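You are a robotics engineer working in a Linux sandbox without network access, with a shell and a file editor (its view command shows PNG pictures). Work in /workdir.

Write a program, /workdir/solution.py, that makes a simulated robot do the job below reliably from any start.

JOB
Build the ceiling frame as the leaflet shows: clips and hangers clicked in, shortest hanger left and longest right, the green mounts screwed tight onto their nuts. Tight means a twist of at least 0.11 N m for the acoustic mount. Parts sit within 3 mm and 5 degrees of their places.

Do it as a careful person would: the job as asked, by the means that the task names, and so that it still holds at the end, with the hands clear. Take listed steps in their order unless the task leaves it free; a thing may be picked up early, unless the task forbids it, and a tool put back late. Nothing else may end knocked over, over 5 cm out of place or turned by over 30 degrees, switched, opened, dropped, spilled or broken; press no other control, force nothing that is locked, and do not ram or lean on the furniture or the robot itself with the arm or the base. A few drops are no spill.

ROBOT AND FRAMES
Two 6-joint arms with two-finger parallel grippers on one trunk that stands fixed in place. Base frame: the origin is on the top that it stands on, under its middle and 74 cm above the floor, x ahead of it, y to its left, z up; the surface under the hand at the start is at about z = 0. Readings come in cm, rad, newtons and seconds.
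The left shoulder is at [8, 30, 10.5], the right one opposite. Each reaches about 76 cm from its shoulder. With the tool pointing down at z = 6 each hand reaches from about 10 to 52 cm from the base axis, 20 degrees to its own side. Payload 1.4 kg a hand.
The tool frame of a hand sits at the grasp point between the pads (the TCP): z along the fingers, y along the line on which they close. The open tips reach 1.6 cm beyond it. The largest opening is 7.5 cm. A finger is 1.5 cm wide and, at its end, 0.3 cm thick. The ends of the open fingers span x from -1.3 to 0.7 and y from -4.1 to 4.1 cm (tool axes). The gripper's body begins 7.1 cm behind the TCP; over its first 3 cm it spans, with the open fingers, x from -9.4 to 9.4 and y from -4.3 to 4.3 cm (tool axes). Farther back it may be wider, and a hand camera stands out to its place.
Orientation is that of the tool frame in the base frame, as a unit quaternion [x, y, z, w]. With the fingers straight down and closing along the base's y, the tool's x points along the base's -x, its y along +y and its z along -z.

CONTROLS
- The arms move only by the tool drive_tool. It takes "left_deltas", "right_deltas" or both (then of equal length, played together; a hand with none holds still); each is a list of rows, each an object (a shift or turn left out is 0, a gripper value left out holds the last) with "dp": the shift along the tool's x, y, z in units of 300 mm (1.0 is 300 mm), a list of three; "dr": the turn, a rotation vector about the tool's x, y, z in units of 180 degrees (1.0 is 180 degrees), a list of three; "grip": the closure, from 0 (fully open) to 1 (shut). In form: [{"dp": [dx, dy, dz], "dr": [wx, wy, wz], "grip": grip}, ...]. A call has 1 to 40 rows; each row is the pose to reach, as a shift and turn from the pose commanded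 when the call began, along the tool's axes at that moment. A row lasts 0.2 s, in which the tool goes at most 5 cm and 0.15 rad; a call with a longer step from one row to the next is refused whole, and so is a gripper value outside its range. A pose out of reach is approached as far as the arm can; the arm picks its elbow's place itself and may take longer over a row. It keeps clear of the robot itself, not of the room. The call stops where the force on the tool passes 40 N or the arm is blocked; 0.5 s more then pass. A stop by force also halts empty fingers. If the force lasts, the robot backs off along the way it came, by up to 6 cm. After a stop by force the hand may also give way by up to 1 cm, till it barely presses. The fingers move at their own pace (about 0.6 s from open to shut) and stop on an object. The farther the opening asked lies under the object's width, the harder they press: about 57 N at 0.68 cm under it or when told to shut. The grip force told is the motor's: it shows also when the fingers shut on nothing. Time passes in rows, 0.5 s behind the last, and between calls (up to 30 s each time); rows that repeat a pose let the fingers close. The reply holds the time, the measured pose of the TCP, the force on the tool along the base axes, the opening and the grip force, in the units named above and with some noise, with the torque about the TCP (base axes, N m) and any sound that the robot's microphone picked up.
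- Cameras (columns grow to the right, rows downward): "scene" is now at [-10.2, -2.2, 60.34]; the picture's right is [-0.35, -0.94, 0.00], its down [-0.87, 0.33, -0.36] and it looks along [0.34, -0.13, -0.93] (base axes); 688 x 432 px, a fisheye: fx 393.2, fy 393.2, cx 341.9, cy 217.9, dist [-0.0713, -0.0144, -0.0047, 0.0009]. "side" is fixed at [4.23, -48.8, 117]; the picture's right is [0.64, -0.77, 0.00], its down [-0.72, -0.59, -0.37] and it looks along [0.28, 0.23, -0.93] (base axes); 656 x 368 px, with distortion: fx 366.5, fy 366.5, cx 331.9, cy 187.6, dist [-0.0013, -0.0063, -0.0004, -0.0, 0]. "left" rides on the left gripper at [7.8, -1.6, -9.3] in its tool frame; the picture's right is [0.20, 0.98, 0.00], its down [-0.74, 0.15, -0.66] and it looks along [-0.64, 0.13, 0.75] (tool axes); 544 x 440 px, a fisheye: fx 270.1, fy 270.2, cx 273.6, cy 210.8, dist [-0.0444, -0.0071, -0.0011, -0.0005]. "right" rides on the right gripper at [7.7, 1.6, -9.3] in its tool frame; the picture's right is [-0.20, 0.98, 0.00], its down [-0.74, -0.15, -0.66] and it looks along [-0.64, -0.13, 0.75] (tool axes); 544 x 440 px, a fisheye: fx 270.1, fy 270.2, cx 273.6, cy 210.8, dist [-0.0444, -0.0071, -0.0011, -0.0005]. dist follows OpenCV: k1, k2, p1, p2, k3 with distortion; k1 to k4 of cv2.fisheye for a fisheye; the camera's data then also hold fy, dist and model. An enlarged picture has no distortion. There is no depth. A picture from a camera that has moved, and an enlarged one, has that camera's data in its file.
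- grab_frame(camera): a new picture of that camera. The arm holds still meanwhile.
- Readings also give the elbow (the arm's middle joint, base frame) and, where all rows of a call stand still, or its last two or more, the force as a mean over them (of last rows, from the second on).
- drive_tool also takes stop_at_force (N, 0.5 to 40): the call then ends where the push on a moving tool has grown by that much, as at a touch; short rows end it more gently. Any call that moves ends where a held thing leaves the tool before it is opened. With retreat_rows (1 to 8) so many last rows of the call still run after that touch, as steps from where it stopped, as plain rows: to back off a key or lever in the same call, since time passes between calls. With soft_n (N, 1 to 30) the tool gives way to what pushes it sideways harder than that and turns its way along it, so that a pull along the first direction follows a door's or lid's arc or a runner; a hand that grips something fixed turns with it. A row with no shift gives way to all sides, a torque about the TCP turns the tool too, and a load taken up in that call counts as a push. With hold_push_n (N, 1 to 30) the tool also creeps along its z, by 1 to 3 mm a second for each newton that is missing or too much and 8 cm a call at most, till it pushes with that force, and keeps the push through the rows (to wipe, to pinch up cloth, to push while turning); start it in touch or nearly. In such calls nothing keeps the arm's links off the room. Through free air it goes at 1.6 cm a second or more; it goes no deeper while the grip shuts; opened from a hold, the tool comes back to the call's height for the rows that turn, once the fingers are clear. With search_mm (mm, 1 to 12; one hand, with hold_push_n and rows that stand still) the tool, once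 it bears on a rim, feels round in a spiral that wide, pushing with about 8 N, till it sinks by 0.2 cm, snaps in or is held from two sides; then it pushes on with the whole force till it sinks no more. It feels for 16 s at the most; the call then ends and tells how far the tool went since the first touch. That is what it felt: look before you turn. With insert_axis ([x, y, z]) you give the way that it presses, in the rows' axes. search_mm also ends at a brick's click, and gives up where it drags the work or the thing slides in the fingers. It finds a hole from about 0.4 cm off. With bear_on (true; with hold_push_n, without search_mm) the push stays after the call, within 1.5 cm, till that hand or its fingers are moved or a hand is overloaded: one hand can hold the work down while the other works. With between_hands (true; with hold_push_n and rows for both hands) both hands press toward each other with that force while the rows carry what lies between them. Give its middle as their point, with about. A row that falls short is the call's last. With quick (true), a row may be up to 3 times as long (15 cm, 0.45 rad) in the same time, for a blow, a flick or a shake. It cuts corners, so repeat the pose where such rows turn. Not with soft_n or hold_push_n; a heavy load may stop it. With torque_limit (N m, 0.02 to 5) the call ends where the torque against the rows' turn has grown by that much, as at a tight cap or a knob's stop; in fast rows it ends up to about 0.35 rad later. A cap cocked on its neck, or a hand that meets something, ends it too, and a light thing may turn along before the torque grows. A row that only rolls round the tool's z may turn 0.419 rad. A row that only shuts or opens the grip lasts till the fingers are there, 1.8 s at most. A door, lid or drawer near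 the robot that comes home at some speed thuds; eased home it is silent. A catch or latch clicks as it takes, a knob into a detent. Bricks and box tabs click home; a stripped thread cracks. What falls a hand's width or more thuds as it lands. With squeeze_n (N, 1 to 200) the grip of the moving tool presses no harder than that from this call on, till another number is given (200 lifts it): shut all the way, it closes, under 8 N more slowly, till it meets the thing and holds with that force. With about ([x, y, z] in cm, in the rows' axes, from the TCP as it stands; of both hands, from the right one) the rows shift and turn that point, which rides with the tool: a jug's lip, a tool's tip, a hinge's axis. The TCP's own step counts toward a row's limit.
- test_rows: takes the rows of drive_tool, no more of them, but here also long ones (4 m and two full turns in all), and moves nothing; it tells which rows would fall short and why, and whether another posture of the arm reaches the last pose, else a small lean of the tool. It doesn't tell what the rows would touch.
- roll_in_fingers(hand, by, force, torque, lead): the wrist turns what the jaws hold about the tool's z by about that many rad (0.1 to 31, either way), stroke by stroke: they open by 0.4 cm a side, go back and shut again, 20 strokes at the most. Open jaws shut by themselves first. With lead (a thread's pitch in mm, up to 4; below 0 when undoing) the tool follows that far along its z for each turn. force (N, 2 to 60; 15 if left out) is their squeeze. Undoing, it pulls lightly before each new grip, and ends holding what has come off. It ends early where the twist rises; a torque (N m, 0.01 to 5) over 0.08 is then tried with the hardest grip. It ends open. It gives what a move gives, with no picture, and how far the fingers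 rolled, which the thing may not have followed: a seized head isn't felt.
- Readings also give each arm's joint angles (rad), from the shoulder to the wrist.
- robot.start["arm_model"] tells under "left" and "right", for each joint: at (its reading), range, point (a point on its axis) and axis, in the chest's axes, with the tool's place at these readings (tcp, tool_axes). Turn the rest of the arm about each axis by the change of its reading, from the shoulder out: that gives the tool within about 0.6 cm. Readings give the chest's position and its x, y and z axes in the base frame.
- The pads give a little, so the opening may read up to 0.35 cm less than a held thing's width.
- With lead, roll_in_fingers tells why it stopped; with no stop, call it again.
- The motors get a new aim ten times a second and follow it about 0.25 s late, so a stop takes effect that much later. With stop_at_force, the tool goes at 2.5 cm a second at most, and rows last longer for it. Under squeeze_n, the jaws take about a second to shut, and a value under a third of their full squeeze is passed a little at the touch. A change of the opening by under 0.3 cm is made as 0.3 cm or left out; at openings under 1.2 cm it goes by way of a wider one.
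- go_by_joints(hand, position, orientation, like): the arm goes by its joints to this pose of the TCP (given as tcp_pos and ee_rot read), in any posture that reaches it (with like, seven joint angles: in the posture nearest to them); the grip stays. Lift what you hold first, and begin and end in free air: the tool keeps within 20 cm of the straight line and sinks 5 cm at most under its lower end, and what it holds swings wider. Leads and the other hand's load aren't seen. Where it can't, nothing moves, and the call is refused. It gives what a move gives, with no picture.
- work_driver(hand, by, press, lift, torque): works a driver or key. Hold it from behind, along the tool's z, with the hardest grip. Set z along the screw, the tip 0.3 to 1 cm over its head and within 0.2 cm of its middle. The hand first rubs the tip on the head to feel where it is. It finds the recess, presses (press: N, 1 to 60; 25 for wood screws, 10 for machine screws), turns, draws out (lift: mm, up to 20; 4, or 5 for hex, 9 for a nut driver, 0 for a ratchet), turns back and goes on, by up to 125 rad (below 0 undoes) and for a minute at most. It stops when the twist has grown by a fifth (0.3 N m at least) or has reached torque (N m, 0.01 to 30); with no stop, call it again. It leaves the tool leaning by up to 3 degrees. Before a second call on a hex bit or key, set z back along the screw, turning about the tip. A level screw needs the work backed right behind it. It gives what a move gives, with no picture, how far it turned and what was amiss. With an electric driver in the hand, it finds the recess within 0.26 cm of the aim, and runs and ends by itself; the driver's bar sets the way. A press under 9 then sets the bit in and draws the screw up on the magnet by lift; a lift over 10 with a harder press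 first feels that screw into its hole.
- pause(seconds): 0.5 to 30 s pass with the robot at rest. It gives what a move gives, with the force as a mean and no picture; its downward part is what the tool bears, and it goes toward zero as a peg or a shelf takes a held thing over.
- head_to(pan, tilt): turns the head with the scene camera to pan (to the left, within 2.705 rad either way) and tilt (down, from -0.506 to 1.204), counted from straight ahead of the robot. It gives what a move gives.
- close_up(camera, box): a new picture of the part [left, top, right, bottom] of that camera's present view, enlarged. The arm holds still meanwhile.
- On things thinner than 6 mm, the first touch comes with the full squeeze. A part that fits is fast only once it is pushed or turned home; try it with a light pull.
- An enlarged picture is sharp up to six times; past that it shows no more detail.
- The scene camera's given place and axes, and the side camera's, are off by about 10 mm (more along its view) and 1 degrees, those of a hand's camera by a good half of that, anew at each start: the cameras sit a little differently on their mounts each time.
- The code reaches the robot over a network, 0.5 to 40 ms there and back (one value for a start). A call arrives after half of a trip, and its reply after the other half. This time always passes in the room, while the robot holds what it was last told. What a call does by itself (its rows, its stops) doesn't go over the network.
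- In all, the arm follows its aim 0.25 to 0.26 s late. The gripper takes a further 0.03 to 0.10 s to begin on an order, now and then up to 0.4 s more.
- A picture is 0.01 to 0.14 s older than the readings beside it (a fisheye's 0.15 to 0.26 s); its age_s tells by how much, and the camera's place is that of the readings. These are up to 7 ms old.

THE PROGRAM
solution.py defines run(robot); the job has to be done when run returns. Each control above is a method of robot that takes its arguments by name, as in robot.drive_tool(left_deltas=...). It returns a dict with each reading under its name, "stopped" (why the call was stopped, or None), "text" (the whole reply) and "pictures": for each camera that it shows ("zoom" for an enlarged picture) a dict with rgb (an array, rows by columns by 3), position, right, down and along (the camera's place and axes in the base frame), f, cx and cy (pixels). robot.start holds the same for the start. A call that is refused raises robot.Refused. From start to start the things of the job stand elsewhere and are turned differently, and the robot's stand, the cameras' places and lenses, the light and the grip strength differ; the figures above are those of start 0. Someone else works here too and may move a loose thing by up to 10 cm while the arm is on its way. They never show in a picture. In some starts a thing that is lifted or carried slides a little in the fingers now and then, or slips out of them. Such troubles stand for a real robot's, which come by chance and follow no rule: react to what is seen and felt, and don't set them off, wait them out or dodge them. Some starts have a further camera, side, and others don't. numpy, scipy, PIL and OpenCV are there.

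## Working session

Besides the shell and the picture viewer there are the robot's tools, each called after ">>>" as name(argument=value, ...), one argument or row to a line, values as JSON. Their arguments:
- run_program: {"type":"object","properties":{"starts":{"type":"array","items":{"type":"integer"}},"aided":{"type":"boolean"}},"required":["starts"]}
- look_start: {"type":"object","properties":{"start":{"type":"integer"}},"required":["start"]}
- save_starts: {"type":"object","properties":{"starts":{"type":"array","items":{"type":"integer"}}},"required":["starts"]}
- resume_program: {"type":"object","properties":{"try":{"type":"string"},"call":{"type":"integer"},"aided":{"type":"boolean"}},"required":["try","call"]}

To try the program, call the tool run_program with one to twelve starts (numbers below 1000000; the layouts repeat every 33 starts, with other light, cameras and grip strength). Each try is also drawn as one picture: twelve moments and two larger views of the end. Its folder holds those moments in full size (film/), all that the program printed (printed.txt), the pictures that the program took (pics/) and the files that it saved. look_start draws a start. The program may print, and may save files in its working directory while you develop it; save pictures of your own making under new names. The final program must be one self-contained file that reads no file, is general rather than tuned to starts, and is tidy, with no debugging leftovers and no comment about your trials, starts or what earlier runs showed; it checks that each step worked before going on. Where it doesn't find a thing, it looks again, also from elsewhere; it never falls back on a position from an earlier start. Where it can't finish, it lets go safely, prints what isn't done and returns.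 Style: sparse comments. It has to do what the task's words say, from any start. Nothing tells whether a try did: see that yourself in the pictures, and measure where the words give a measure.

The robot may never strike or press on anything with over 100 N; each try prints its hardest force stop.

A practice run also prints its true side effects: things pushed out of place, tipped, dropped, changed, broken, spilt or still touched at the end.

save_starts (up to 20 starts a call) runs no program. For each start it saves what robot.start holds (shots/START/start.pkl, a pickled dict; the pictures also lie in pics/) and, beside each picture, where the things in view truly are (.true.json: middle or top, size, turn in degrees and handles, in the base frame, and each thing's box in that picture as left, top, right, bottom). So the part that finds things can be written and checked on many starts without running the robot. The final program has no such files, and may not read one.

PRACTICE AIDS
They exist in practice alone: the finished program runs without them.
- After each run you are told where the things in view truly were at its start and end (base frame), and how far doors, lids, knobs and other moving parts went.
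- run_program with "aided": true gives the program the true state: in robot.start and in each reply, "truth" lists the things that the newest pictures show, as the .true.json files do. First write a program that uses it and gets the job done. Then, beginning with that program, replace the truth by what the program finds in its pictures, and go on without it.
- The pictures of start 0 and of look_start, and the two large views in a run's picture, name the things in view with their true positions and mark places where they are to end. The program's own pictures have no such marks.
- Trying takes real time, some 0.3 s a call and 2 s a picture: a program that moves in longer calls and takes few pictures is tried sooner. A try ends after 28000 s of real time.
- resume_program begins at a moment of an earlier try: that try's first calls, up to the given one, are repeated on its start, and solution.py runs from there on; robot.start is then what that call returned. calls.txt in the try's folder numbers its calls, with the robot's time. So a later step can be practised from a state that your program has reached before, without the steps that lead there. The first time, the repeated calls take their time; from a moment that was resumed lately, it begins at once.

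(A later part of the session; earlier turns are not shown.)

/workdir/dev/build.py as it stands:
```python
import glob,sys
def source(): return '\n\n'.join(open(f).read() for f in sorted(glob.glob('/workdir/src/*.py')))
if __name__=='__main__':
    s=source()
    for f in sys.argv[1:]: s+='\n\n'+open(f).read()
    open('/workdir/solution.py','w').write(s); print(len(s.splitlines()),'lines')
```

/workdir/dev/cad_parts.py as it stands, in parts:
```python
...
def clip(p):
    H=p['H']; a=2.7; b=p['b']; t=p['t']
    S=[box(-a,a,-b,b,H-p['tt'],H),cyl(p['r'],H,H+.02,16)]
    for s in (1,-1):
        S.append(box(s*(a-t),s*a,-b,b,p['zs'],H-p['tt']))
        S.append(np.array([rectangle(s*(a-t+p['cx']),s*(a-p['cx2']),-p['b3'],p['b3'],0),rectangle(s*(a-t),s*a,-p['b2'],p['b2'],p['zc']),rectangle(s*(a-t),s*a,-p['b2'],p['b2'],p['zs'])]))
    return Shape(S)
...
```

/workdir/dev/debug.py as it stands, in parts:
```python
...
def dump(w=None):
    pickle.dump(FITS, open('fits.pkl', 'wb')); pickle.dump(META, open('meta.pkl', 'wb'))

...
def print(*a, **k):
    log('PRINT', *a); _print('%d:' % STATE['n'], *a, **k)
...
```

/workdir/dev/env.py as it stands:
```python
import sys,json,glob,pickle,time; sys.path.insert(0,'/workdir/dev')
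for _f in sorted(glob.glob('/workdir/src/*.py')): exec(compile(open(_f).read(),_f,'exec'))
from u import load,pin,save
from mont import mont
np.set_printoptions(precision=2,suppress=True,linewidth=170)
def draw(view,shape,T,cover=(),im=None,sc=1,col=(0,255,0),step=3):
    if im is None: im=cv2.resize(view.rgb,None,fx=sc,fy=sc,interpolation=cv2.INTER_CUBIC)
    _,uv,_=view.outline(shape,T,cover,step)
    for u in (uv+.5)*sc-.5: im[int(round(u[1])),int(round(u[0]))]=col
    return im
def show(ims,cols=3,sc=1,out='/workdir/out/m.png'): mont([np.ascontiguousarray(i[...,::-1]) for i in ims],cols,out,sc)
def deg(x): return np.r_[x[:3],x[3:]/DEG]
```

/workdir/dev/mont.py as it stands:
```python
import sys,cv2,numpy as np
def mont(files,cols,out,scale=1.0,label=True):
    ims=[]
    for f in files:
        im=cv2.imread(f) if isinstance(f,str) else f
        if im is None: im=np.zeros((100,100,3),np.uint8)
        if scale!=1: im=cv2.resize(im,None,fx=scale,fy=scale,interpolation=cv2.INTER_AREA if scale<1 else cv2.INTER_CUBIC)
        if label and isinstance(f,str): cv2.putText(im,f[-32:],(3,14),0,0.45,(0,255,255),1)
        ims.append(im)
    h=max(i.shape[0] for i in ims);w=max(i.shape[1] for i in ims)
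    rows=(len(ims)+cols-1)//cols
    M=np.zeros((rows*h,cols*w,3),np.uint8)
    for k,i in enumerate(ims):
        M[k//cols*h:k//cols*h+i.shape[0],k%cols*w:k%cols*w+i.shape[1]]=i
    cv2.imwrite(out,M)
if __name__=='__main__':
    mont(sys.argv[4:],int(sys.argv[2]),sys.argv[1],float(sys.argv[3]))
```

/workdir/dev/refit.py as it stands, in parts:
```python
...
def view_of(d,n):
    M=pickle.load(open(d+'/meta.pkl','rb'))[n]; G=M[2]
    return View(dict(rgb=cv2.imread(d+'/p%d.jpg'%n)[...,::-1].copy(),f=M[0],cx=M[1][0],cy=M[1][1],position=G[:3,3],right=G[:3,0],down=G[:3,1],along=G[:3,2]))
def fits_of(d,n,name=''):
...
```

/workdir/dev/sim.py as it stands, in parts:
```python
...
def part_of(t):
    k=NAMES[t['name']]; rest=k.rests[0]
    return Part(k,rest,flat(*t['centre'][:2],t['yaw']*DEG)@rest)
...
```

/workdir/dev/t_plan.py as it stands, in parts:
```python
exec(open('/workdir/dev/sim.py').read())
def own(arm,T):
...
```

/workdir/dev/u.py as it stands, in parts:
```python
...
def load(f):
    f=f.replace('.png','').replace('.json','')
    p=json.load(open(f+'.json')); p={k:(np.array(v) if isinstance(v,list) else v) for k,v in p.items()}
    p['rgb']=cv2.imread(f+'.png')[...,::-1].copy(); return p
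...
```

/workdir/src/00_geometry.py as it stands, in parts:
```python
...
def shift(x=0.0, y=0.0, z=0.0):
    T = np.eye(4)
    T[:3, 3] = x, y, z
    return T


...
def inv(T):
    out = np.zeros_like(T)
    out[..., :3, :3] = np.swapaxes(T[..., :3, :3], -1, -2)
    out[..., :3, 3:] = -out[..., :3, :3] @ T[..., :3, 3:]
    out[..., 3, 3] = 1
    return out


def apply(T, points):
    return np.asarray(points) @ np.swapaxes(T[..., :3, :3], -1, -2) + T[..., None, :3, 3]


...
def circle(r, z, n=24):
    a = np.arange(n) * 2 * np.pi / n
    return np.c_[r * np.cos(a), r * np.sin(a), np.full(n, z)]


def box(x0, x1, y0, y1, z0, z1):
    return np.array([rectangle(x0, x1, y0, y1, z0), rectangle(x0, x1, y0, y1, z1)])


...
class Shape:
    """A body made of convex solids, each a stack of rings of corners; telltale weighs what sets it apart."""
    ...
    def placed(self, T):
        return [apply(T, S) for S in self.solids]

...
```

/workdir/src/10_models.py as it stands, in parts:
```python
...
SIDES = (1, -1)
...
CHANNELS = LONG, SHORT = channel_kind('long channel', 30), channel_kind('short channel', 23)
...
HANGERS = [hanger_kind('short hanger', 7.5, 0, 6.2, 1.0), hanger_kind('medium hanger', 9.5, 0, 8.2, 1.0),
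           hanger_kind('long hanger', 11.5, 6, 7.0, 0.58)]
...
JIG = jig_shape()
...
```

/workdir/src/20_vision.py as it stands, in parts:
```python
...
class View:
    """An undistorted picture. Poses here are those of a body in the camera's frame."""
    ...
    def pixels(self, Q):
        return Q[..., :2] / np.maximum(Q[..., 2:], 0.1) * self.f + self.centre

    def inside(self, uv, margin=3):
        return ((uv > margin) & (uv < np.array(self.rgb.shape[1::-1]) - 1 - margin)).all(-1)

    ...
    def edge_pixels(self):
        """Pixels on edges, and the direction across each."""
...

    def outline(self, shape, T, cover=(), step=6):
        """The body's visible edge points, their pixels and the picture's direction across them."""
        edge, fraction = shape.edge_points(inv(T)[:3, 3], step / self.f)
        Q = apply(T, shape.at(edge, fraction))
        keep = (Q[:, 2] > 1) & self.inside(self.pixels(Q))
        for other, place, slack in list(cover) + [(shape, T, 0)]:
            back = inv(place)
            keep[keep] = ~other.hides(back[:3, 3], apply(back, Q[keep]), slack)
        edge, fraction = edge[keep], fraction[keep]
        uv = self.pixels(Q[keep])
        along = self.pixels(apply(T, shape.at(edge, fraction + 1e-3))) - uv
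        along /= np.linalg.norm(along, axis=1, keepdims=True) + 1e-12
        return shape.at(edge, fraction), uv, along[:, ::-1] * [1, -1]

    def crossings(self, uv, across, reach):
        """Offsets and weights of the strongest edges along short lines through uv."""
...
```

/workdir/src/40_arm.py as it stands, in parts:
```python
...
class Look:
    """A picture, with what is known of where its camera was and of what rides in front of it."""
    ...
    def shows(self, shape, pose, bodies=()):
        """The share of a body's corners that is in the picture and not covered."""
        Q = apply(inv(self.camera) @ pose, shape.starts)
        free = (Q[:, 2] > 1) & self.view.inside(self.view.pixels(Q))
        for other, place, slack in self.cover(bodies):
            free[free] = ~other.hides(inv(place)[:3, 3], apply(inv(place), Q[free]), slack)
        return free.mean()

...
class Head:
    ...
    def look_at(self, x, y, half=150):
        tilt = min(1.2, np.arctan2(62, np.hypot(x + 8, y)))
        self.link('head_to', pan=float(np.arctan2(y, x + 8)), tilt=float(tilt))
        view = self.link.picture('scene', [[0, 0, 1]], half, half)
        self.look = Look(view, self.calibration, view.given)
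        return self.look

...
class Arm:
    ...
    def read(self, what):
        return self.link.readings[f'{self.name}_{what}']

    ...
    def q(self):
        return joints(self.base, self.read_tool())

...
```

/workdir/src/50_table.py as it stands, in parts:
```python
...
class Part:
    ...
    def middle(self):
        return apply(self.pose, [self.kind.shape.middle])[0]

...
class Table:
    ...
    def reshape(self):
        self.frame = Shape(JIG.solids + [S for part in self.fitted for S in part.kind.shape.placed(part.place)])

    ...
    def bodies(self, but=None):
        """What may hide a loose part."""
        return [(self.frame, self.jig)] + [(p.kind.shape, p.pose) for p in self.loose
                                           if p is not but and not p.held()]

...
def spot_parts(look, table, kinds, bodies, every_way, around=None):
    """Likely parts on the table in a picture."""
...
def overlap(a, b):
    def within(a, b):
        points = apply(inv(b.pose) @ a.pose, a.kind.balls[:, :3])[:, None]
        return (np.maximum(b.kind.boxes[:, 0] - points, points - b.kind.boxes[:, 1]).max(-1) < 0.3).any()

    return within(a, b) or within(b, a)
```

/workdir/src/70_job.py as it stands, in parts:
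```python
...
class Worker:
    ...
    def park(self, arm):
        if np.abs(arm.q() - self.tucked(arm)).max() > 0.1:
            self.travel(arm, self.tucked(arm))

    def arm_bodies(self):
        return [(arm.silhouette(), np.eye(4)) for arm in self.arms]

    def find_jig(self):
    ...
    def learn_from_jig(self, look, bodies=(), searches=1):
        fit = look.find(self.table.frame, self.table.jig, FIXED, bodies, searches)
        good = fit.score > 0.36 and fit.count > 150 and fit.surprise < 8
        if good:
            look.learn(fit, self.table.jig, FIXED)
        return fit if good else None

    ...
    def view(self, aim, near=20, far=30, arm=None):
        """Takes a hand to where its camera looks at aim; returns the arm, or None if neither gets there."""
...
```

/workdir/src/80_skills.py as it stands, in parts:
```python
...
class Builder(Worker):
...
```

View /workdir/out/m.png

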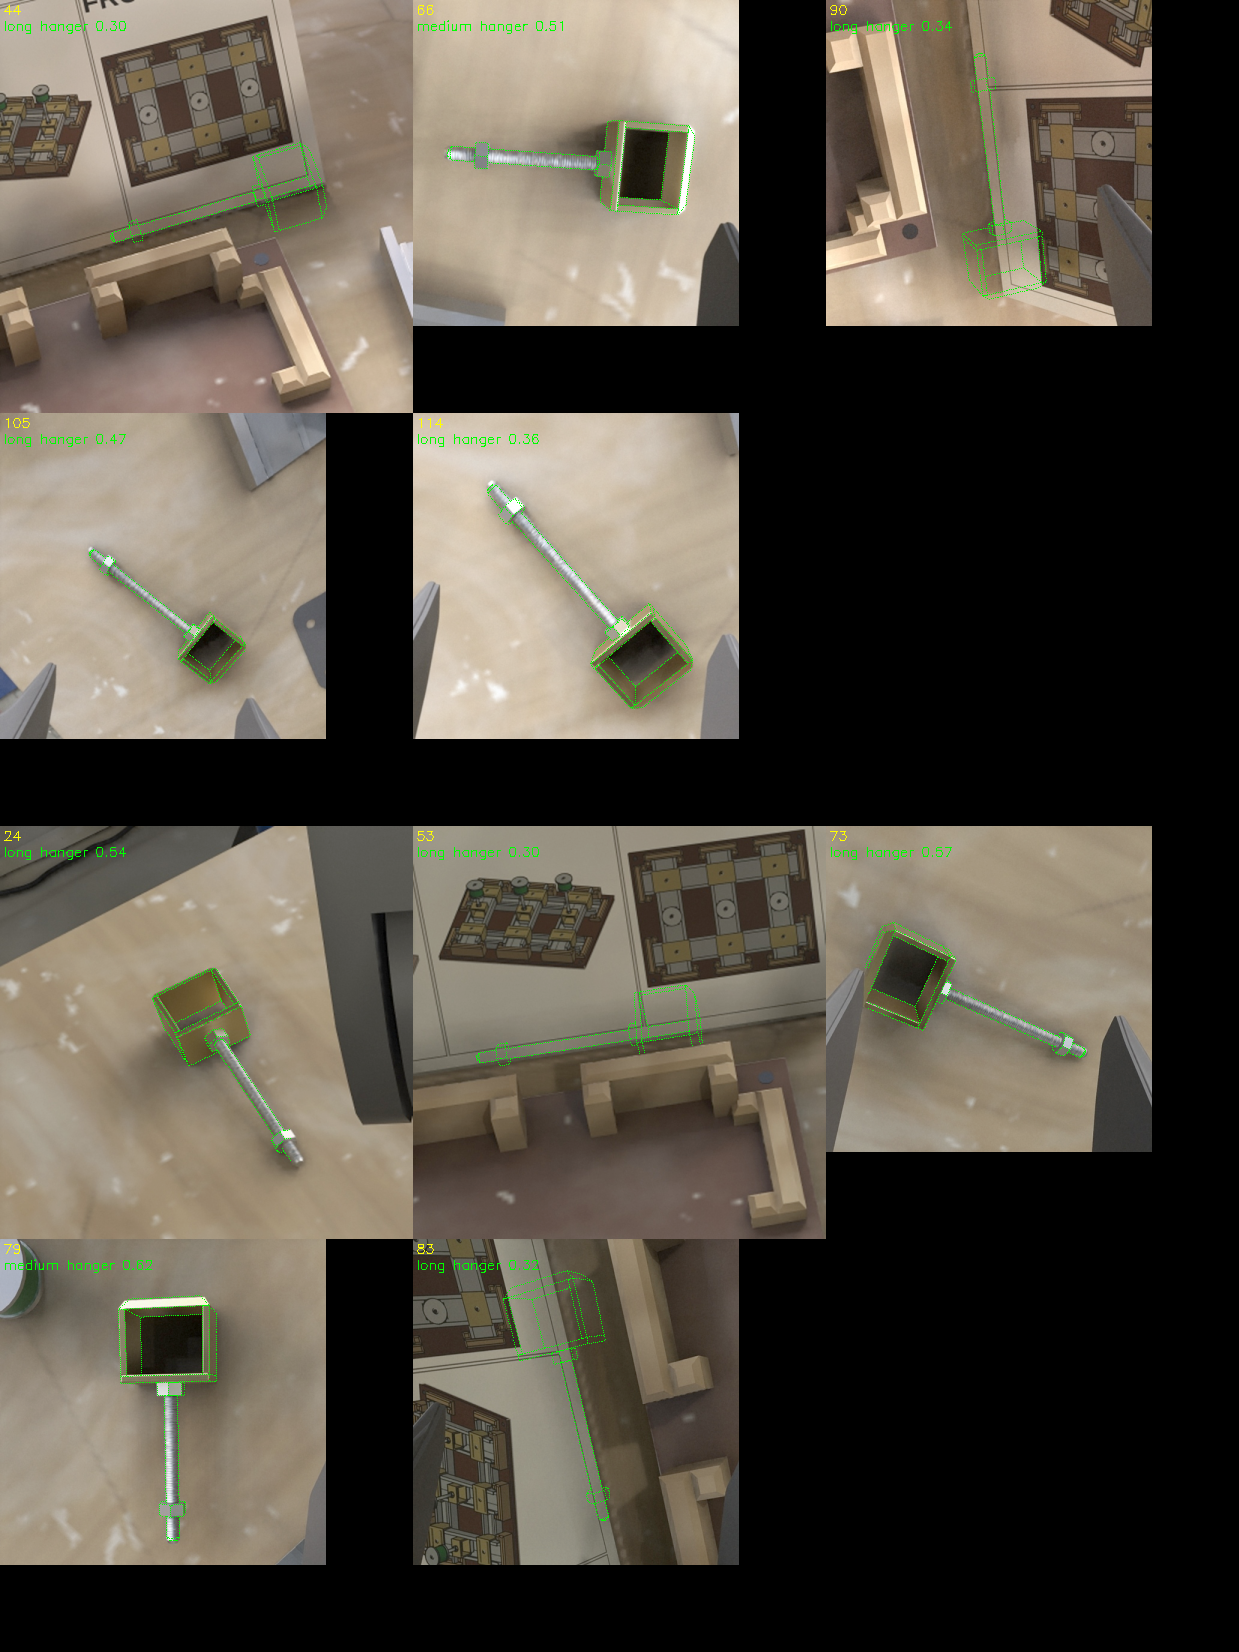

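```bash
cd /workdir && cat > exp/t11.py <<'EOF'
def _run(robot):
    w = Builder(robot)
    w.find_jig()
    data, truths = [], []
    def keep(look, bodies, aim, arm):
        data.append(dict(n=look.view.n, cam=look.view.cam, camera=look.camera, cov=look.cov, aim=aim,
                         riders=[(s.solids, p, k) for s, p, k in look.riders], bodies=[(s.solids, p) for s, p in bodies], truth=STATE['truth']))
    x, y = w.table.jig[:2, 3]
    tiles = [(x - 8, y)] + [(u, y + v) for v in (22, 48, -22, -48) for u in (18, 50)]
    spots = [(u, y + v * s) for s in SIDES for v in (52, 28) for u in (10, 30, 50)] + [(x - 24, y + 10), (x - 24, y - 10)]
    for arm in w.arms: w.park(arm)
    for tile in tiles:
        look, arms = w.head.look_at(*tile), w.arm_bodies()
        if len(w.head.calibration.poses) < 6: w.learn_from_jig(look, arms)
        keep(look, arms, None, None)
    for spot in spots:
        aim = np.r_[spot[:2], 1.0]
        try:
            if arm := w.view(aim, 24, 34):
                keep(arm.look([aim], 200), [], aim, arm)
                keep(arm.look([aim], 140), [], aim, arm)
            else: print('no view', spot)
        except Trouble as e: print(e)
    pickle.dump(dict(data=data, jig=w.table.jig, leaflet=w.table.leaflet, start=robot.start['truth']), open('data.pkl', 'wb'))
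EOF
python3 dev/build.py dev/debug.py exp/t11.py
```

```text
2015 lines
```

>>> run_program(
  starts=[29,41,44,46],
  aided=true,
)

```text
start 29: the program ran to its end; ended at 137 s after 95 calls; force stops 0; side effects: none; picture: runs/036_start29/film.png
truly, at the start (base frame, cm): long channel middle [31.5, -15.5, 0.9], turned 0.0 degrees; long channel middle [40.9, -23.4, 0.9], turned 0.0 degrees; short channel middle [25.1, 31.5, 0.9], turned 4.0 degrees; short channel middle [24.8, 40.7, 0.9], turned 0.0 degrees; short channel middle [28.0, 47.5, 0.9], turned -1.0 degrees; saddle clip middle [20.0, -26.2, 1.6], turned 93.0 degrees; saddle clip middle [18.8, -43.2, 1.6], turned 95.0 degrees; saddle clip middle [31.3, -34.9, 1.6], turned -13.0 degrees; saddle clip middle [25.5, -46.4, 1.6], turned -73.0 degrees; saddle clip middle [44.3, -34.7, 1.6], turned 122.0 degrees; saddle clip middle [40.5, -47.0, 1.6], turned 7.0 degrees; short hanger middle [33.4, 62.2, 1.3], turned 27.0 degrees; medium hanger middle [46.6, 45.9, 1.3], turned 133.0 degrees; long hanger middle [3.7, 54.9, 1.0], turned -94.0 degrees; acoustic mount middle [53.6, 35.9, 1.5], turned 88.0 degrees; acoustic mount middle [60.7, 37.6, 1.5], turned -28.0 degrees
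truly, at the end (base frame, cm): long channel middle [31.5, -15.5, 0.9], turned 0.0 degrees; long channel middle [40.9, -23.4, 0.9], turned 0.0 degrees; short channel middle [25.1, 31.5, 0.9], turned 4.0 degrees; short channel middle [24.8, 40.7, 0.9], turned 0.0 degrees; short channel middle [28.0, 47.5, 0.9], turned -1.0 degrees; saddle clip middle [20.0, -26.2, 1.6], turned 93.0 degrees; saddle clip middle [18.8, -43.2, 1.6], turned 95.0 degrees; saddle clip middle [31.3, -34.9, 1.6], turned -13.0 degrees; saddle clip middle [25.5, -46.4, 1.6], turned -73.0 degrees; saddle clip middle [44.3, -34.7, 1.6], turned 122.0 degrees; saddle clip middle [40.5, -47.0, 1.6], turned 7.0 degrees; short hanger middle [33.4, 62.2, 1.3], turned 27.0 degrees; medium hanger middle [46.6, 45.9, 1.3], turned 133.0 degrees; long hanger middle [3.7, 54.9, 1.0], turned -94.0 degrees; acoustic mount middle [53.6, 35.9, 1.5], turned 88.0 degrees; acoustic mount middle [60.7, 37.6, 1.5], turned -28.0 degrees
71: no view (10, np.float64(-43.23564367161145))
real 179 s, cpu 12 s

start 41: the program ran to its end; ended at 116 s after 91 calls; force stops 0; side effects: none; picture: runs/036_start41/film.png
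truly, at the start (base frame, cm): long channel middle [33.1, -0.8, 0.9], turned -2.0 degrees; long channel middle [25.0, -8.6, 0.9], turned 178.0 degrees; short channel middle [29.9, 46.7, 0.9], turned 3.0 degrees; short channel middle [33.0, 54.5, 0.9], turned 0.0 degrees; short channel middle [35.6, 62.3, 0.9], turned 0.0 degrees; saddle clip middle [3.7, -12.0, 1.6], turned 140.0 degrees; saddle clip middle [23.5, -21.1, 1.6], turned 131.0 degrees; saddle clip middle [34.6, -22.7, 1.6], turned -13.0 degrees; saddle clip middle [23.2, -32.6, 1.6], turned 111.0 degrees; saddle clip middle [46.2, -11.0, 1.6], turned -27.0 degrees; saddle clip middle [45.6, -27.9, 1.6], turned -44.0 degrees; short hanger middle [34.3, 78.4, 1.3], turned -147.0 degrees; medium hanger middle [50.5, 69.6, 1.3], turned -11.0 degrees; long hanger middle [15.3, 75.2, 1.0], turned -23.0 degrees; acoustic mount middle [46.9, 46.3, 1.5], turned -7.0 degrees; acoustic mount middle [62.5, 50.8, 1.5], turned 33.0 degrees
truly, at the end (base frame, cm): long channel middle [33.1, -0.8, 0.9], turned -2.0 degrees; long channel middle [25.0, -8.6, 0.9], turned 178.0 degrees; short channel middle [29.9, 46.7, 0.9], turned 3.0 degrees; short channel middle [33.0, 54.5, 0.9], turned 0.0 degrees; short channel middle [35.6, 62.3, 0.9], turned 0.0 degrees; saddle clip middle [3.7, -12.0, 1.6], turned 140.0 degrees; saddle clip middle [23.5, -21.1, 1.6], turned 131.0 degrees; saddle clip middle [34.6, -22.7, 1.6], turned -13.0 degrees; saddle clip middle [23.2, -32.6, 1.6], turned 111.0 degrees; saddle clip middle [46.2, -11.0, 1.6], turned -27.0 degrees; saddle clip middle [45.6, -27.9, 1.6], turned -44.0 degrees; short hanger middle [34.3, 78.4, 1.3], turned -147.0 degrees; medium hanger middle [50.5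, 69.6, 1.3], turned -11.0 degrees; long hanger middle [15.3, 75.2, 1.0], turned -23.0 degrees; acoustic mount middle [46.9, 46.3, 1.5], turned -7.0 degrees; acoustic mount middle [62.5, 50.8, 1.5], turned 33.0 degrees
88: no view (np.float64(11.20425232605379), np.float64(35.023364664767236))
real 164 s, cpu 12 s

start 44: the program ran to its end; ended at 159 s after 100 calls; force stops 0; side effects: none; picture: runs/036_start44/film.png
truly, at the start (base frame, cm): long channel middle [27.4, -24.9, 0.9], turned -6.0 degrees; long channel middle [35.5, -35.9, 0.9], turned 2.0 degrees; short channel middle [34.3, 21.2, 0.9], turned 9.0 degrees; short channel middle [29.7, 29.8, 0.9], turned 2.0 degrees; short channel middle [28.6, 37.1, 0.9], turned 0.0 degrees; saddle clip middle [14.4, -45.7, 1.6], turned -60.0 degrees; saddle clip middle [4.9, -48.1, 1.6], turned 102.0 degrees; saddle clip middle [32.1, -45.5, 1.6], turned -31.0 degrees; saddle clip middle [29.0, -54.7, 1.6], turned -84.0 degrees; saddle clip middle [42.0, -44.6, 1.6], turned 87.0 degrees; saddle clip middle [37.3, -55.7, 1.6], turned -22.0 degrees; short hanger middle [30.4, 48.4, 1.3], turned 153.0 degrees; medium hanger middle [41.0, 46.5, 1.3], turned -171.0 degrees; long hanger middle [14.4, 47.1, 1.0], turned 21.0 degrees; acoustic mount middle [49.7, 23.9, 1.5], turned 87.0 degrees; acoustic mount middle [59.4, 29.3, 1.5], turned -120.0 degrees
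truly, at the end (base frame, cm): long channel middle [27.4, -24.9, 0.9], turned -6.0 degrees; long channel middle [35.5, -35.9, 0.9], turned 2.0 degrees; short channel middle [34.3, 21.2, 0.9], turned 9.0 degrees; short channel middle [29.7, 29.8, 0.9], turned 2.0 degrees; short channel middle [28.6, 37.1, 0.9], turned 0.0 degrees; saddle clip middle [14.4, -45.7, 1.6], turned -60.0 degrees; saddle clip middle [4.9, -48.1, 1.6], turned 102.0 degrees; saddle clip middle [32.1, -45.5, 1.6], turned -31.0 degrees; saddle clip middle [29.0, -54.7, 1.6], turned -84.0 degrees; saddle clip middle [42.0, -44.6, 1.6], turned 87.0 degrees; saddle clip middle [37.3, -55.7, 1.6], turned -22.0 degrees; short hanger middle [30.4, 48.4, 1.3], turned 153.0 degrees; medium hanger middle [41.0, 46.5, 1.3], turned -171.0 degrees; long hanger middle [14.4, 47.1, 1.0], turned 21.0 degrees; acoustic mount middle [49.7, 23.9, 1.5], turned 87.0 degrees; acoustic mount middle [59.4, 29.3, 1.5], turned -120.0 degrees
real 204 s, cpu 13 s

start 46: the program ran to its end; ended at 128 s after 92 calls; force stops 0; side effects: none; picture: runs/036_start46/film.png
truly, at the start (base frame, cm): long channel middle [21.4, -50.5, 0.9], turned 175.0 degrees; long channel middle [39.5, -59.0, 0.9], turned 178.0 degrees; short channel middle [34.7, -4.1, 0.9], turned 0.0 degrees; short channel middle [35.5, 7.4, 0.9], turned -5.0 degrees; short channel middle [12.2, 2.3, 0.9], turned 69.0 degrees; saddle clip middle [15.2, -60.9, 1.6], turned 20.0 degrees; saddle clip middle [22.9, -72.8, 1.6], turned -39.0 degrees; saddle clip middle [31.4, -68.8, 1.6], turned -92.0 degrees; saddle clip middle [30.7, -76.7, 1.6], turned -92.0 degrees; saddle clip middle [47.1, -71.2, 1.6], turned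 -99.0 degrees; saddle clip middle [38.3, -67.3, 1.6], turned -92.0 degrees; short hanger middle [44.8, 26.5, 1.3], turned 128.0 degrees; medium hanger middle [44.6, 19.5, 1.3], turned 99.0 degrees; long hanger middle [31.8, 19.6, 1.0], turned 104.0 degrees; acoustic mount middle [54.5, -0.6, 1.5], turned -148.0 degrees; acoustic mount middle [64.5, -0.5, 1.5], turned 57.0 degrees
truly, at the end (base frame, cm): long channel middle [21.4, -50.5, 0.9], turned 175.0 degrees; long channel middle [39.5, -59.0, 0.9], turned 178.0 degrees; short channel middle [34.7, -4.1, 0.9], turned 0.0 degrees; short channel middle [35.5, 7.4, 0.9], turned -5.0 degrees; short channel middle [12.2, 2.3, 0.9], turned 69.0 degrees; saddle clip middle [15.2, -60.9, 1.6], turned 20.0 degrees; saddle clip middle [22.9, -72.8, 1.6], turned -39.0 degrees; saddle clip middle [31.4, -68.8, 1.6], turned -92.0 degrees; saddle clip middle [30.7, -76.7, 1.6], turned -92.0 degrees; saddle clip middle [47.1, -71.2, 1.6], turned -99.0 degrees; saddle clip middle [38.3, -67.3, 1.6], turned -92.0 degrees; short hanger middle [44.8, 26.5, 1.3], turned 128.0 degrees; medium hanger middle [44.6, 19.5, 1.3], turned 99.0 degrees; long hanger middle [31.8, 19.6, 1.0], turned 104.0 degrees; acoustic mount middle [54.5, -0.6, 1.5], turned -148.0 degrees; acoustic mount middle [64.5, -0.5, 1.5], turned 57.0 degrees
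92: no view (np.float64(12.756829154300974), np.float64(-36.33402062531709))
real 167 s, cpu 12 s
```

```bash
cd /workdir && cat dev/sim.py && python3 - <<'EOF'
import pickle
d=pickle.load(open('/workdir/runs/036_start29/data.pkl','rb'))
print(d['start'][0]); print(len(d['data']), [ (x['n'],x['cam'],len(x['truth'] or [])) for x in d['data']][:14])
print(set(t['name'] for x in d['data'] for t in x['truth'] or []))
EOF
```

```text
exec(open('/workdir/dev/env.py').read())
class FakeRobot:
    class Refused(Exception): pass
    def __init__(self,s): self.start=pickle.load(open(f'/workdir/shots/{s}/start.pkl','rb'))
NAMES={'long channel':LONG,'short channel':SHORT,'saddle clip':CLIP,'acoustic mount':MOUNT,**{k.name:k for k in HANGERS}}
def part_of(t):
    k=NAMES[t['name']]; rest=k.rests[0]
    return Part(k,rest,flat(*t['centre'][:2],t['yaw']*DEG)@rest)
def world(s):
    w=Worker(FakeRobot(s)); B=pickle.load(open('/workdir/out/boards.pkl','rb'))[s]
    w.table.jig=flat(36 if B[0,3]>32.5 else 30,B[1,3],heading(B)); w.table.leaflet=w.table.jig@shift(17.2)@turn('y',32*DEG)
    w.table.loose=[part_of(t) for t in json.load(open(f'/workdir/shots/{s}/pics/000_scene.true.json'))['things']]
    for p in w.table.loose: p.vague=False
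    for a in w.arms: a.ready=True
    return w
def resume(folder,n):
    import os; os.chdir('/tmp'); g=globals()
    if 'restore' not in g: exec(open('/workdir/dev/debug.py').read(),g)
    class R(FakeRobot):
        def pause(self,seconds): return {**self.start,'text':'','stopped':None}
    return restore(R(0),folder,n)
{'name': 'long channel', 'centre': [31.5, -15.5, 0.9], 'size': [30.0, 4.7, 1.8], 'yaw': 0.0, 'tilt': 0, 'foot_top_z': [0.0, 1.8]}
35 [(10, 'scene', 16), (12, 'scene', 16), (14, 'scene', 16), (16, 'scene', 16), (18, 'scene', 16), (20, 'scene', 16), (22, 'scene', 16), (24, 'scene', 16), (26, 'scene', 16), (40, 'left', 16), (41, 'left', 16), (43, 'left', 16), (44, 'left', 16), (46, 'left', 16)]
{'saddle clip', 'short hanger', 'long hanger', 'short channel', 'acoustic mount', 'long channel', 'medium hanger'}
```

```bash
cd /workdir && python3 - <<'EOF'
import re
p='src/20_vision.py'; s=open(p).read()
s=s.replace('''    def outline(self, shape, T, cover=(), step=6):''','''    def blank(self, cover):
        """Forgets the edge pixels that lie on or behind bodies."""
        mask = np.zeros(self.rgb.shape[:2], 'u1')
        for shape, T, _ in cover:
            for solid in shape.placed(T):
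                corners = self.pixels(solid.reshape(-1, 3)).clip(-9999, 9999).astype('i4')
                if solid[..., 2].min() > 1:
                    cv2.fillConvexPoly(mask, cv2.convexHull(corners), 1)
        uv, angle = self.edge_pixels()
        keep = cv2.dilate(mask, np.ones((5, 5)))[uv[:, 1], uv[:, 0]] == 0
        self.edges = uv[keep], angle[keep]

    def outline(self, shape, T, cover=(), step=6):''')
open(p,'w').write(s)
EOF
cat > dev/t_spot.py <<'EOF'
exec(open('/workdir/dev/sim.py').read())
def dataset(folder):
    d=pickle.load(open(folder+'/data.pkl','rb')); meta=pickle.load(open(folder+'/meta.pkl','rb'))
    things={}
    for x in d['data']:
        for t in x['truth'] or []: things[(t['name'],*np.round(t['centre'][:2]))]=t
    table=Table(); table.jig,table.leaflet=d['jig'],d['leaflet']
    looks=[]
    for x in d['data']:
        f,c,g=meta[x['n']]
        def make(x=x,f=f,c=c,g=g):
            v=View(dict(rgb=cv2.imread(folder+'/p%d.jpg'%x['n'])[...,::-1].copy(),f=f,cx=c[0],cy=c[1],right=g[:3,0],down=g[:3,1],along=g[:3,2],position=g[:3,3]))
            L=Look.__new__(Look); L.view=v; L.camera=x['camera']; L.cov=x['cov']; L.riders=[(Shape(s),p,k) for s,p,k in x['riders']]; return L
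        looks.append((x,make,[(Shape(s),p) for s,p in x['bodies']]))
    return table,[part_of(t) for t in things.values()],looks
if __name__=='__main__':
  for folder in sys.argv[1:]:
    table,parts,looks=dataset(folder); print(folder,len(parts)); res={}
    t0=time.time()
    for i,(x,make,arms) in enumerate(looks):
        L=make(); tag='head' if x['cam']=='scene' else 'wide' if (i-9)%2==0 else 'narrow'
        vis=[p for p in parts if p.kind not in CHANNELS and L.shows(p.kind.shape,p.pose,arms+[(JIG,table.jig)])>0.95 and (x['aim'] is None or np.linalg.norm((p.middle()-x['aim'])[:2])<25)]
        for p in vis:
            if np.random.default_rng(i*100+parts.index(p)).random()>0.6: continue
            table.loose=[q for q in parts if q is not p]
            c=spot_parts(make(),table,p.kind.family,arms+[(JIG,table.jig)],False,x['aim'])
            c=[q for q in c if not any(overlap(q,k) for k in table.loose)]
            hit=[np.linalg.norm(q.middle()-p.middle())<3.5 for q in c]
            res.setdefault((tag,p.kind.name.split()[-1]),[]).append((any(hit),len(c)-sum(hit)))
            if not any(hit): print(' miss',tag,x['n'],p.kind.name,p.middle()[:2],'dist %.0f'%np.linalg.norm(L.camera[:3,3]-p.middle()),flush=True)
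    for k,v in sorted(res.items()): v=np.array(v); print(k,len(v),'recall %.2f false %.1f'%tuple(v.mean(0)))
    print('time',time.time()-t0)
EOF
(python3 dev/t_spot.py runs/036_start29 > /tmp/a.txt 2>&1 &) ; python3 dev/t_spot.py runs/036_start41 > /tmp/b.txt 2>&1; sleep 5; cat /tmp/a.txt /tmp/b.txt
```

```text
runs/036_start29 16
 miss head 24 clip [ 40.5 -47. ] dist 89
 miss wide 62 long hanger [ 3.7 54.9] dist 50
 miss wide 66 mount [53.6 35.9] dist 38
('head', 'clip') 6 recall 0.83 false 0.5
('head', 'hanger') 3 recall 1.00 false 0.0
('head', 'mount') 2 recall 1.00 false 1.0
('narrow', 'clip') 3 recall 1.00 false 0.3
('narrow', 'hanger') 3 recall 1.00 false 0.0
('wide', 'clip') 7 recall 1.00 false 0.3
('wide', 'hanger') 5 recall 0.80 false 0.6
('wide', 'mount') 1 recall 0.00 false 0.0
time 16.880346298217773
runs/036_start41 16
 miss head 13 medium hanger [50.5 69.6] dist 106
 miss wide 42 medium hanger [50.5 69.6] dist 33
 miss wide 48 long hanger [15.3 75.2] dist 31
 miss wide 58 clip [ 34.6 -22.7] dist 33
('head', 'clip') 9 recall 1.00 false 0.7
('head', 'hanger') 3 recall 0.67 false 1.3
('head', 'mount') 2 recall 1.00 false 1.0
('narrow', 'clip') 3 recall 1.00 false 0.0
('narrow', 'hanger') 2 recall 1.00 false 0.0
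('narrow', 'mount') 2 recall 1.00 false 1.0
('wide', 'clip') 5 recall 0.80 false 0.0
('wide', 'hanger') 5 recall 0.60 false 3.8
('wide', 'mount') 1 recall 1.00 false 0.0
time 17.480507612228394
```

```bash
cd /workdir && cat > /tmp/cov.py <<'EOF'
import sys; a=sys.argv; sys.argv=a[:1]
exec(open('/workdir/dev/t_spot.py').read().split("if __name__")[0])
ims=[]
for folder in a[1:]:
    table,parts,looks=dataset(folder); y0=table.jig[1,3]
    xs=np.arange(-4,70,2.); ys=y0+np.arange(-60,61,2.); M=np.zeros((3,len(xs),len(ys)))
    sh=Shape([box(-2,2,-2,2,0,2.5)])
    for i,(x,make,arms) in enumerate(looks):
        L=make(); k=0 if x['cam']=='scene' else 1 if (i-9)%2==0 else 2
        for a_,X in enumerate(xs):
            for b,Y in enumerate(ys):
                d=L.camera[:3,3]-(X,Y,1); r=np.linalg.norm(d)
                if d[2]/r>0.5 and L.view.f/r>5 and (x['aim'] is None or max(abs(X-x['aim'][0]),abs(Y-x['aim'][1]))<28) and L.view.inside(L.view.pixels(apply(inv(L.camera),[(X,Y,1)]))).all() and L.shows(sh,shift(X,Y),arms+[(JIG,table.jig)])>0.95: M[k,a_,b]+=1
        if i in (0,9,10): print(L.view.f, L.view.rgb.shape)
    row=[]
    for k in range(3):
        im=cv2.applyColorMap((np.minimum(M[k],4)*60).astype('u1'),cv2.COLORMAP_VIRIDIS)[::-1,::-1,::-1].copy()
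        im=cv2.resize(im,None,fx=8,fy=8,interpolation=cv2.INTER_NEAREST)
        for p in parts: cv2.circle(im,(int((ys[-1]-p.middle()[1])*4+4),int((xs[-1]-p.middle()[0])*4+4)),4,(255,0,0),-1)
        for s in SIDES: cv2.circle(im,(int((ys[-1]-30*s)*4+4),int((xs[-1]-6)*4+4)),14,(255,255,255),1)
        ims.append(im)
show(ims,3)
EOF
python3 /tmp/cov.py runs/036_start29 runs/036_start41 runs/036_start46
```

```text
788.9 (688, 688, 3)
126.8 (544, 544, 3)
362.5 (544, 544, 3)
788.9 (688, 688, 3)
126.8 (544, 544, 3)
369.5 (544, 544, 3)
788.9 (688, 688, 3)
126.8 (544, 544, 3)
358.6 (544, 544, 3)
```

View /workdir/out/m.png

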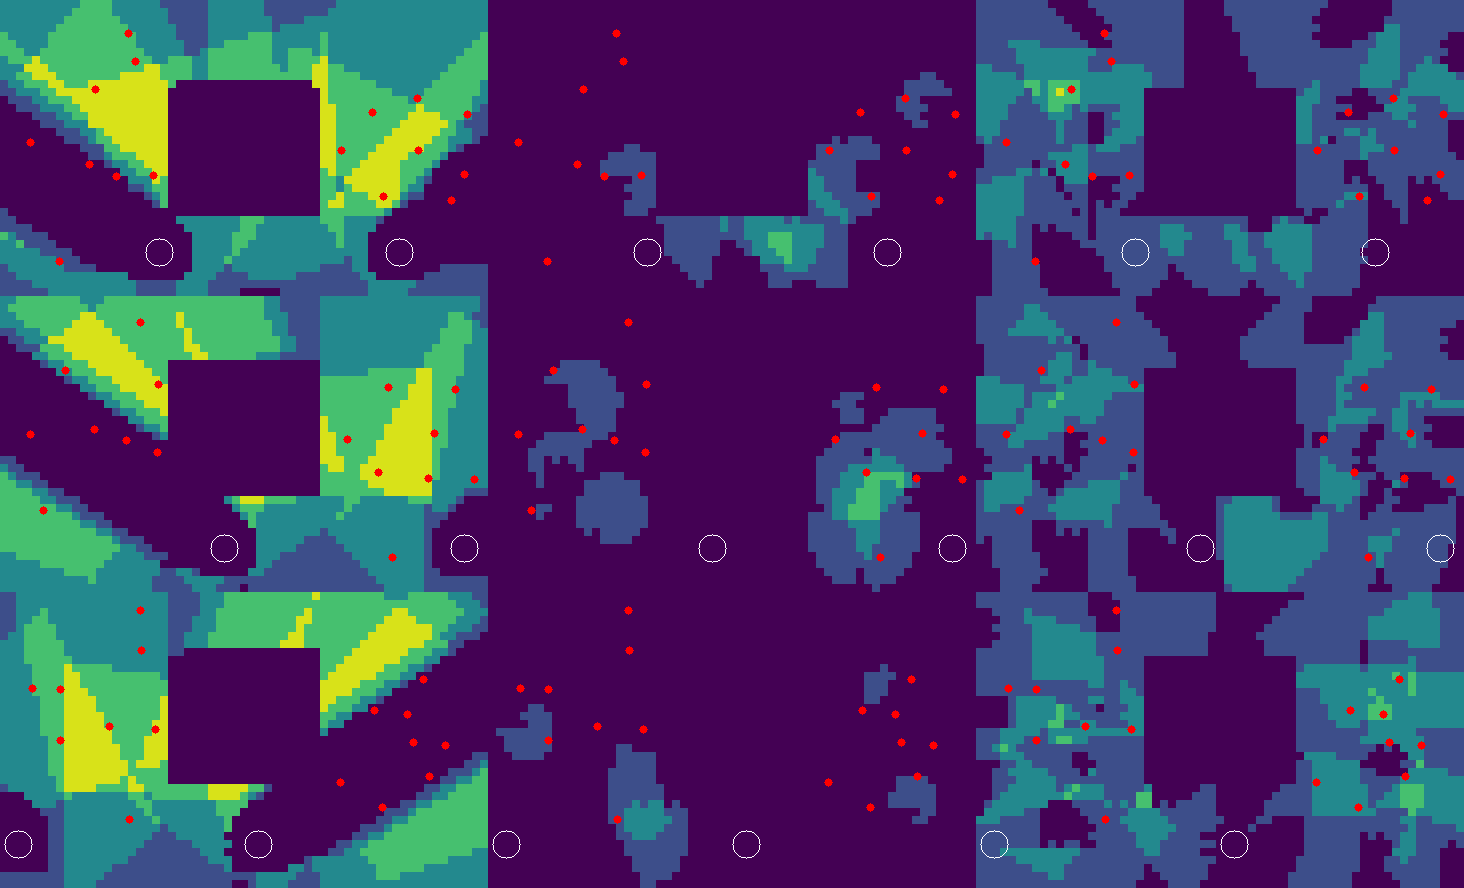

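```bash
cd /workdir && cat dev/refit.py; cat > /tmp/plain.py <<'EOF'
exec(open('/workdir/dev/env.py').read())
K={k.name:k for k in HANGERS}
rows=[]
for folder in glob.glob('/workdir/runs/035_*')+glob.glob('/workdir/runs/034_*')+glob.glob('/workdir/runs/033_*'):
    try: F=pickle.load(open(folder+'/fits.pkl','rb')); meta=pickle.load(open(folder+'/meta.pkl','rb'))
    except Exception as e: print(folder,e); continue
    best={}
    for f in F:
        if f[1] in K and f[2]>0.27 and f[2]>best.get(f[0],(0,0,0))[2]: best[f[0]]=f
    out=[]
    for n,f in best.items():
        fo,c,g=meta[n]
        if np.linalg.eigvalsh(f[5]).min()>0.02**2*1.1 and False: continue
        v=View(dict(rgb=cv2.imread(folder+'/p%d.jpg'%n)[...,::-1].copy(),f=fo,cx=c[0],cy=c[1],right=g[:3,0],down=g[:3,1],along=g[:3,2],position=g[:3,3]))
        cover=[(Shape(s) if not isinstance(s,int) else JIG,p,k) for s,p,k in f[8] or []]
        sh=K[f[1]].shape; pts,uv,ac=v.outline(sh,f[6],cover)
        o,st=v.crossings(uv,ac,3); tot=(st*np.exp(-.5*(o/.8)**2)).sum(1); w=tot/(tot+.15)*np.minimum(2*tot,1)
        pl=sh.telltale(*pts.T)==0
        W=(g@f[6])[:3,3]
        if W[2]<4.0: out.append('%d%s %.2f/%.2f/%.2f'%(n,'h' if f[8] is None else '',f[2],w[pl].mean() if pl.sum() else -1,w[~pl].mean() if (~pl).sum() else -1))
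    print(folder[-11:],' | '.join(out))
EOF
python3 /tmp/plain.py
```

```text
exec(open('/workdir/dev/env.py').read())
def view_of(d,n):
    M=pickle.load(open(d+'/meta.pkl','rb'))[n]; G=M[2]
    return View(dict(rgb=cv2.imread(d+'/p%d.jpg'%n)[...,::-1].copy(),f=M[0],cx=M[1][0],cy=M[1][1],position=G[:3,3],right=G[:3,0],down=G[:3,1],along=G[:3,2]))
def fits_of(d,n,name=''):
    return [f for f in pickle.load(open(d+'/fits.pkl','rb')) if f[0]==n and name in f[1]]
def cover_of(f): return [(Shape(c[0]),c[1],c[2]) for c in f[8] or [] if not isinstance(c[0],int)]
035_start41 13h 0.52/0.51/0.49 | 15h 0.33/0.10/0.47 | 18h 0.54/0.55/0.51 | 74 0.52/0.59/0.42 | 76 0.55/0.58/0.47 | 120 0.52/0.65/0.38 | 128 0.47/0.63/0.31
035_start11 18h 0.50/0.59/0.41 | 44h 0.30/0.20/0.47 | 66 0.51/0.55/0.42 | 90 0.34/0.15/0.64 | 104 0.49/0.53/0.46 | 105 0.47/0.50/0.40 | 114 0.36/0.44/0.27
035_start29 14h 0.63/0.60/0.71 | 24h 0.54/0.47/0.56 | 53h 0.32/0.25/0.42 | 73 0.57/0.56/0.57 | 79 0.62/0.63/0.64 | 83 0.32/0.15/0.61
035_start19 19h 0.53/0.57/0.55 | 25h 0.61/0.57/0.68 | 28h 0.49/0.49/0.46 | 76 0.53/0.53/0.53 | 78 0.52/0.57/0.46 | 80 0.54/0.62/0.45
034_start41 14h 0.52/0.45/0.51 | 17h 0.52/0.51/0.51 | 27h 0.29/0.15/0.50 | 73 0.52/0.60/0.41 | 75 0.54/0.58/0.45 | 110 0.43/0.55/0.30 | 129 0.36/0.26/0.40
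034_start34 18h 0.56/0.40/0.53 | 22h 0.42/0.47/0.34 | 30h 0.30/0.08/0.62 | 54h 0.34/0.17/0.45 | 69 0.47/0.49/0.48 | 71 0.39/0.48/0.27 | 110 0.52/0.50/0.49 | 575 0.49/0.51/0.43 | 577 0.50/0.49/0.47 | 584 0.44/0.59/0.32 | 596 0.46/0.53/0.42 | 598 0.48/0.53/0.44 | 604 0.43/0.50/0.42 | 631 0.48/0.49/0.50 | 633 0.46/0.46/0.45 | 652 0.55/0.62/0.43 | 655 0.52/0.57/0.42 | 660 0.58/0.59/0.57 | 663 0.49/0.58/0.40 | 676 0.48/0.60/0.38 | 678 0.47/0.59/0.38 | 683 0.45/0.59/0.36 | 708 0.43/0.49/0.33 | 710 0.45/0.50/0.37 | 732 0.48/0.61/0.32 | 734 0.50/0.62/0.32 | 741 0.63/0.64/0.54 | 754 0.52/0.63/0.48 | 756 0.52/0.64/0.46 | 761 0.52/0.67/0.43 | 798 0.38/0.46/0.38 | 802 0.54/0.00/0.55 | 805 0.58/0.49/0.57 | 829 0.46/0.49/0.43 | 833 0.54/0.43/0.52 | 836 0.57/0.51/0.51 | 862 0.56/0.46/0.66 | 866 0.50/0.56/0.45 | 871 0.53/0.54/0.53 | 944 0.56/-1.00/0.50 | 949 0.47/-1.00/0.44 | 960 0.50/-1.00/0.51 | 963 0.52/-1.00/0.46 | 988 0.44/0.49/0.40 | 993 0.55/0.51/0.49 | 997 0.56/0.51/0.51 | 1079 0.50/-1.00/0.50 | 1082 0.51/-1.00/0.46 | 1087 0.62/-1.00/0.59
034_start59 25h 0.57/0.61/0.54 | 56 0.56/0.62/0.49 | 90 0.59/0.62/0.52 | 92 0.58/0.59/0.53 | 591 0.54/0.64/0.45 | 593 0.54/0.65/0.43 | 600 0.61/0.67/0.56 | 612 0.47/0.63/0.32 | 614 0.49/0.59/0.38 | 618 0.49/0.59/0.44 | 646 0.60/0.71/0.43 | 648 0.58/0.73/0.37 | 668 0.62/0.68/0.50 | 670 0.62/0.66/0.52 | 675 0.60/0.61/0.56 | 677 0.59/0.62/0.54 | 685 0.60/0.70/0.48 | 700 0.53/0.63/0.44 | 702 0.58/0.64/0.54 | 706 0.62/0.70/0.58 | 734 0.54/0.65/0.36 | 736 0.52/0.65/0.34 | 740 0.51/0.63/0.33 | 742 0.53/0.64/0.37 | 746 0.54/0.65/0.38 | 748 0.55/0.65/0.39 | 753 0.53/0.50/0.53 | 755 0.57/0.51/0.58 | 759 0.56/0.67/0.39 | 761 0.60/0.70/0.47 | 779 0.57/0.67/0.46 | 781 0.57/0.67/0.46 | 788 0.73/0.70/0.75 | 802 0.46/0.58/0.43 | 804 0.47/0.59/0.45 | 808 0.52/0.60/0.50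 | 848 0.49/-1.00/0.46 | 853 0.60/-1.00/0.52 | 855 0.58/-1.00/0.52 | 878 0.58/0.59/0.47 | 882 0.56/0.56/0.61 | 886 0.56/0.55/0.61 | 913 0.61/0.60/0.53 | 918 0.57/0.60/0.44 | 922 0.60/0.57/0.57 | 927 0.59/0.54/0.56 | 1041 0.59/0.54/0.61 | 1044 0.60/0.67/0.60 | 1049 0.60/0.72/0.62 | 1075 0.60/0.57/0.52 | 1079 0.49/0.56/0.34 | 1083 0.51/0.59/0.34 | 1086 0.51/0.60/0.35 | 1191 0.51/0.58/0.48 | 1196 0.55/0.76/0.53 | 1200 0.59/0.80/0.59
034_start38 30h 0.45/0.38/0.48 | 64 0.43/0.51/0.31 | 101 0.58/0.52/0.65 | 110 0.32/0.29/0.33 | 111 0.34/0.27/0.39 | 112 0.27/0.17/0.34 | 114 0.30/0.13/0.44 | 120 0.35/0.17/0.43 | 123 0.32/0.27/0.47 | 124 0.32/0.25/0.49 | 158 0.34/0.20/0.61 | 161 0.36/0.21/0.62 | 680 0.46/0.47/0.47 | 682 0.39/0.48/0.29 | 684 0.39/0.26/0.77 | 686 0.30/0.14/0.82 | 698 0.54/0.51/0.59 | 701 0.41/0.33/0.49 | 703 0.40/0.29/0.52 | 724 0.51/0.55/0.47 | 726 0.55/0.55/0.53 | 735 0.46/0.56/0.37 | 749 0.47/0.59/0.33 | 751 0.47/0.57/0.35 | 755 0.47/0.57/0.36 | 787 0.44/0.39/0.49 | 789 0.46/0.36/0.52 | 811 0.54/0.52/0.55 | 813 0.55/0.55/0.53 | 816 0.56/0.56/0.54 | 818 0.56/0.55/0.55 | 825 0.49/0.53/0.47 | 839 0.45/0.59/0.25 | 841 0.44/0.57/0.27 | 845 0.47/0.63/0.30 | 875 0.37/0.40/0.42 | 877 0.37/0.41/0.38 | 901 0.63/0.59/0.70 | 903 0.61/0.60/0.65 | 910 0.55/0.53/0.57 | 925 0.45/0.59/0.37 | 927 0.44/0.60/0.27 | 931 0.50/0.65/0.39 | 966 0.54/0.59/0.51 | 970 0.48/0.77/0.36 | 975 0.53/0.70/0.47 | 1000 0.56/0.64/0.42 | 1004 0.53/0.63/0.35 | 1007 0.53/0.61/0.35 | 1034 0.65/0.59/0.66 | 1038 0.57/0.59/0.55 | 1040 0.60/0.60/0.56 | 1114 0.40/-1.00/0.40 | 1119 0.44/-1.00/0.49 | 1122 0.43/-1.00/0.48 | 1225 0.44/0.59/0.35 | 1230 0.50/0.70/0.33 | 1233 0.52/0.67/0.43
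/033_start0 797 0.39/-1.00/0.42 | 800 0.55/-1.00/0.54 | 805 0.57/-1.00/0.56 | 829 0.45/0.62/0.35 | 831 0.47/0.61/0.35 | 834 0.53/0.66/0.34 | 1024 0.47/-1.00/0.43 | 1028 0.51/0.84/0.40 | 1033 0.53/-1.00/0.46
```

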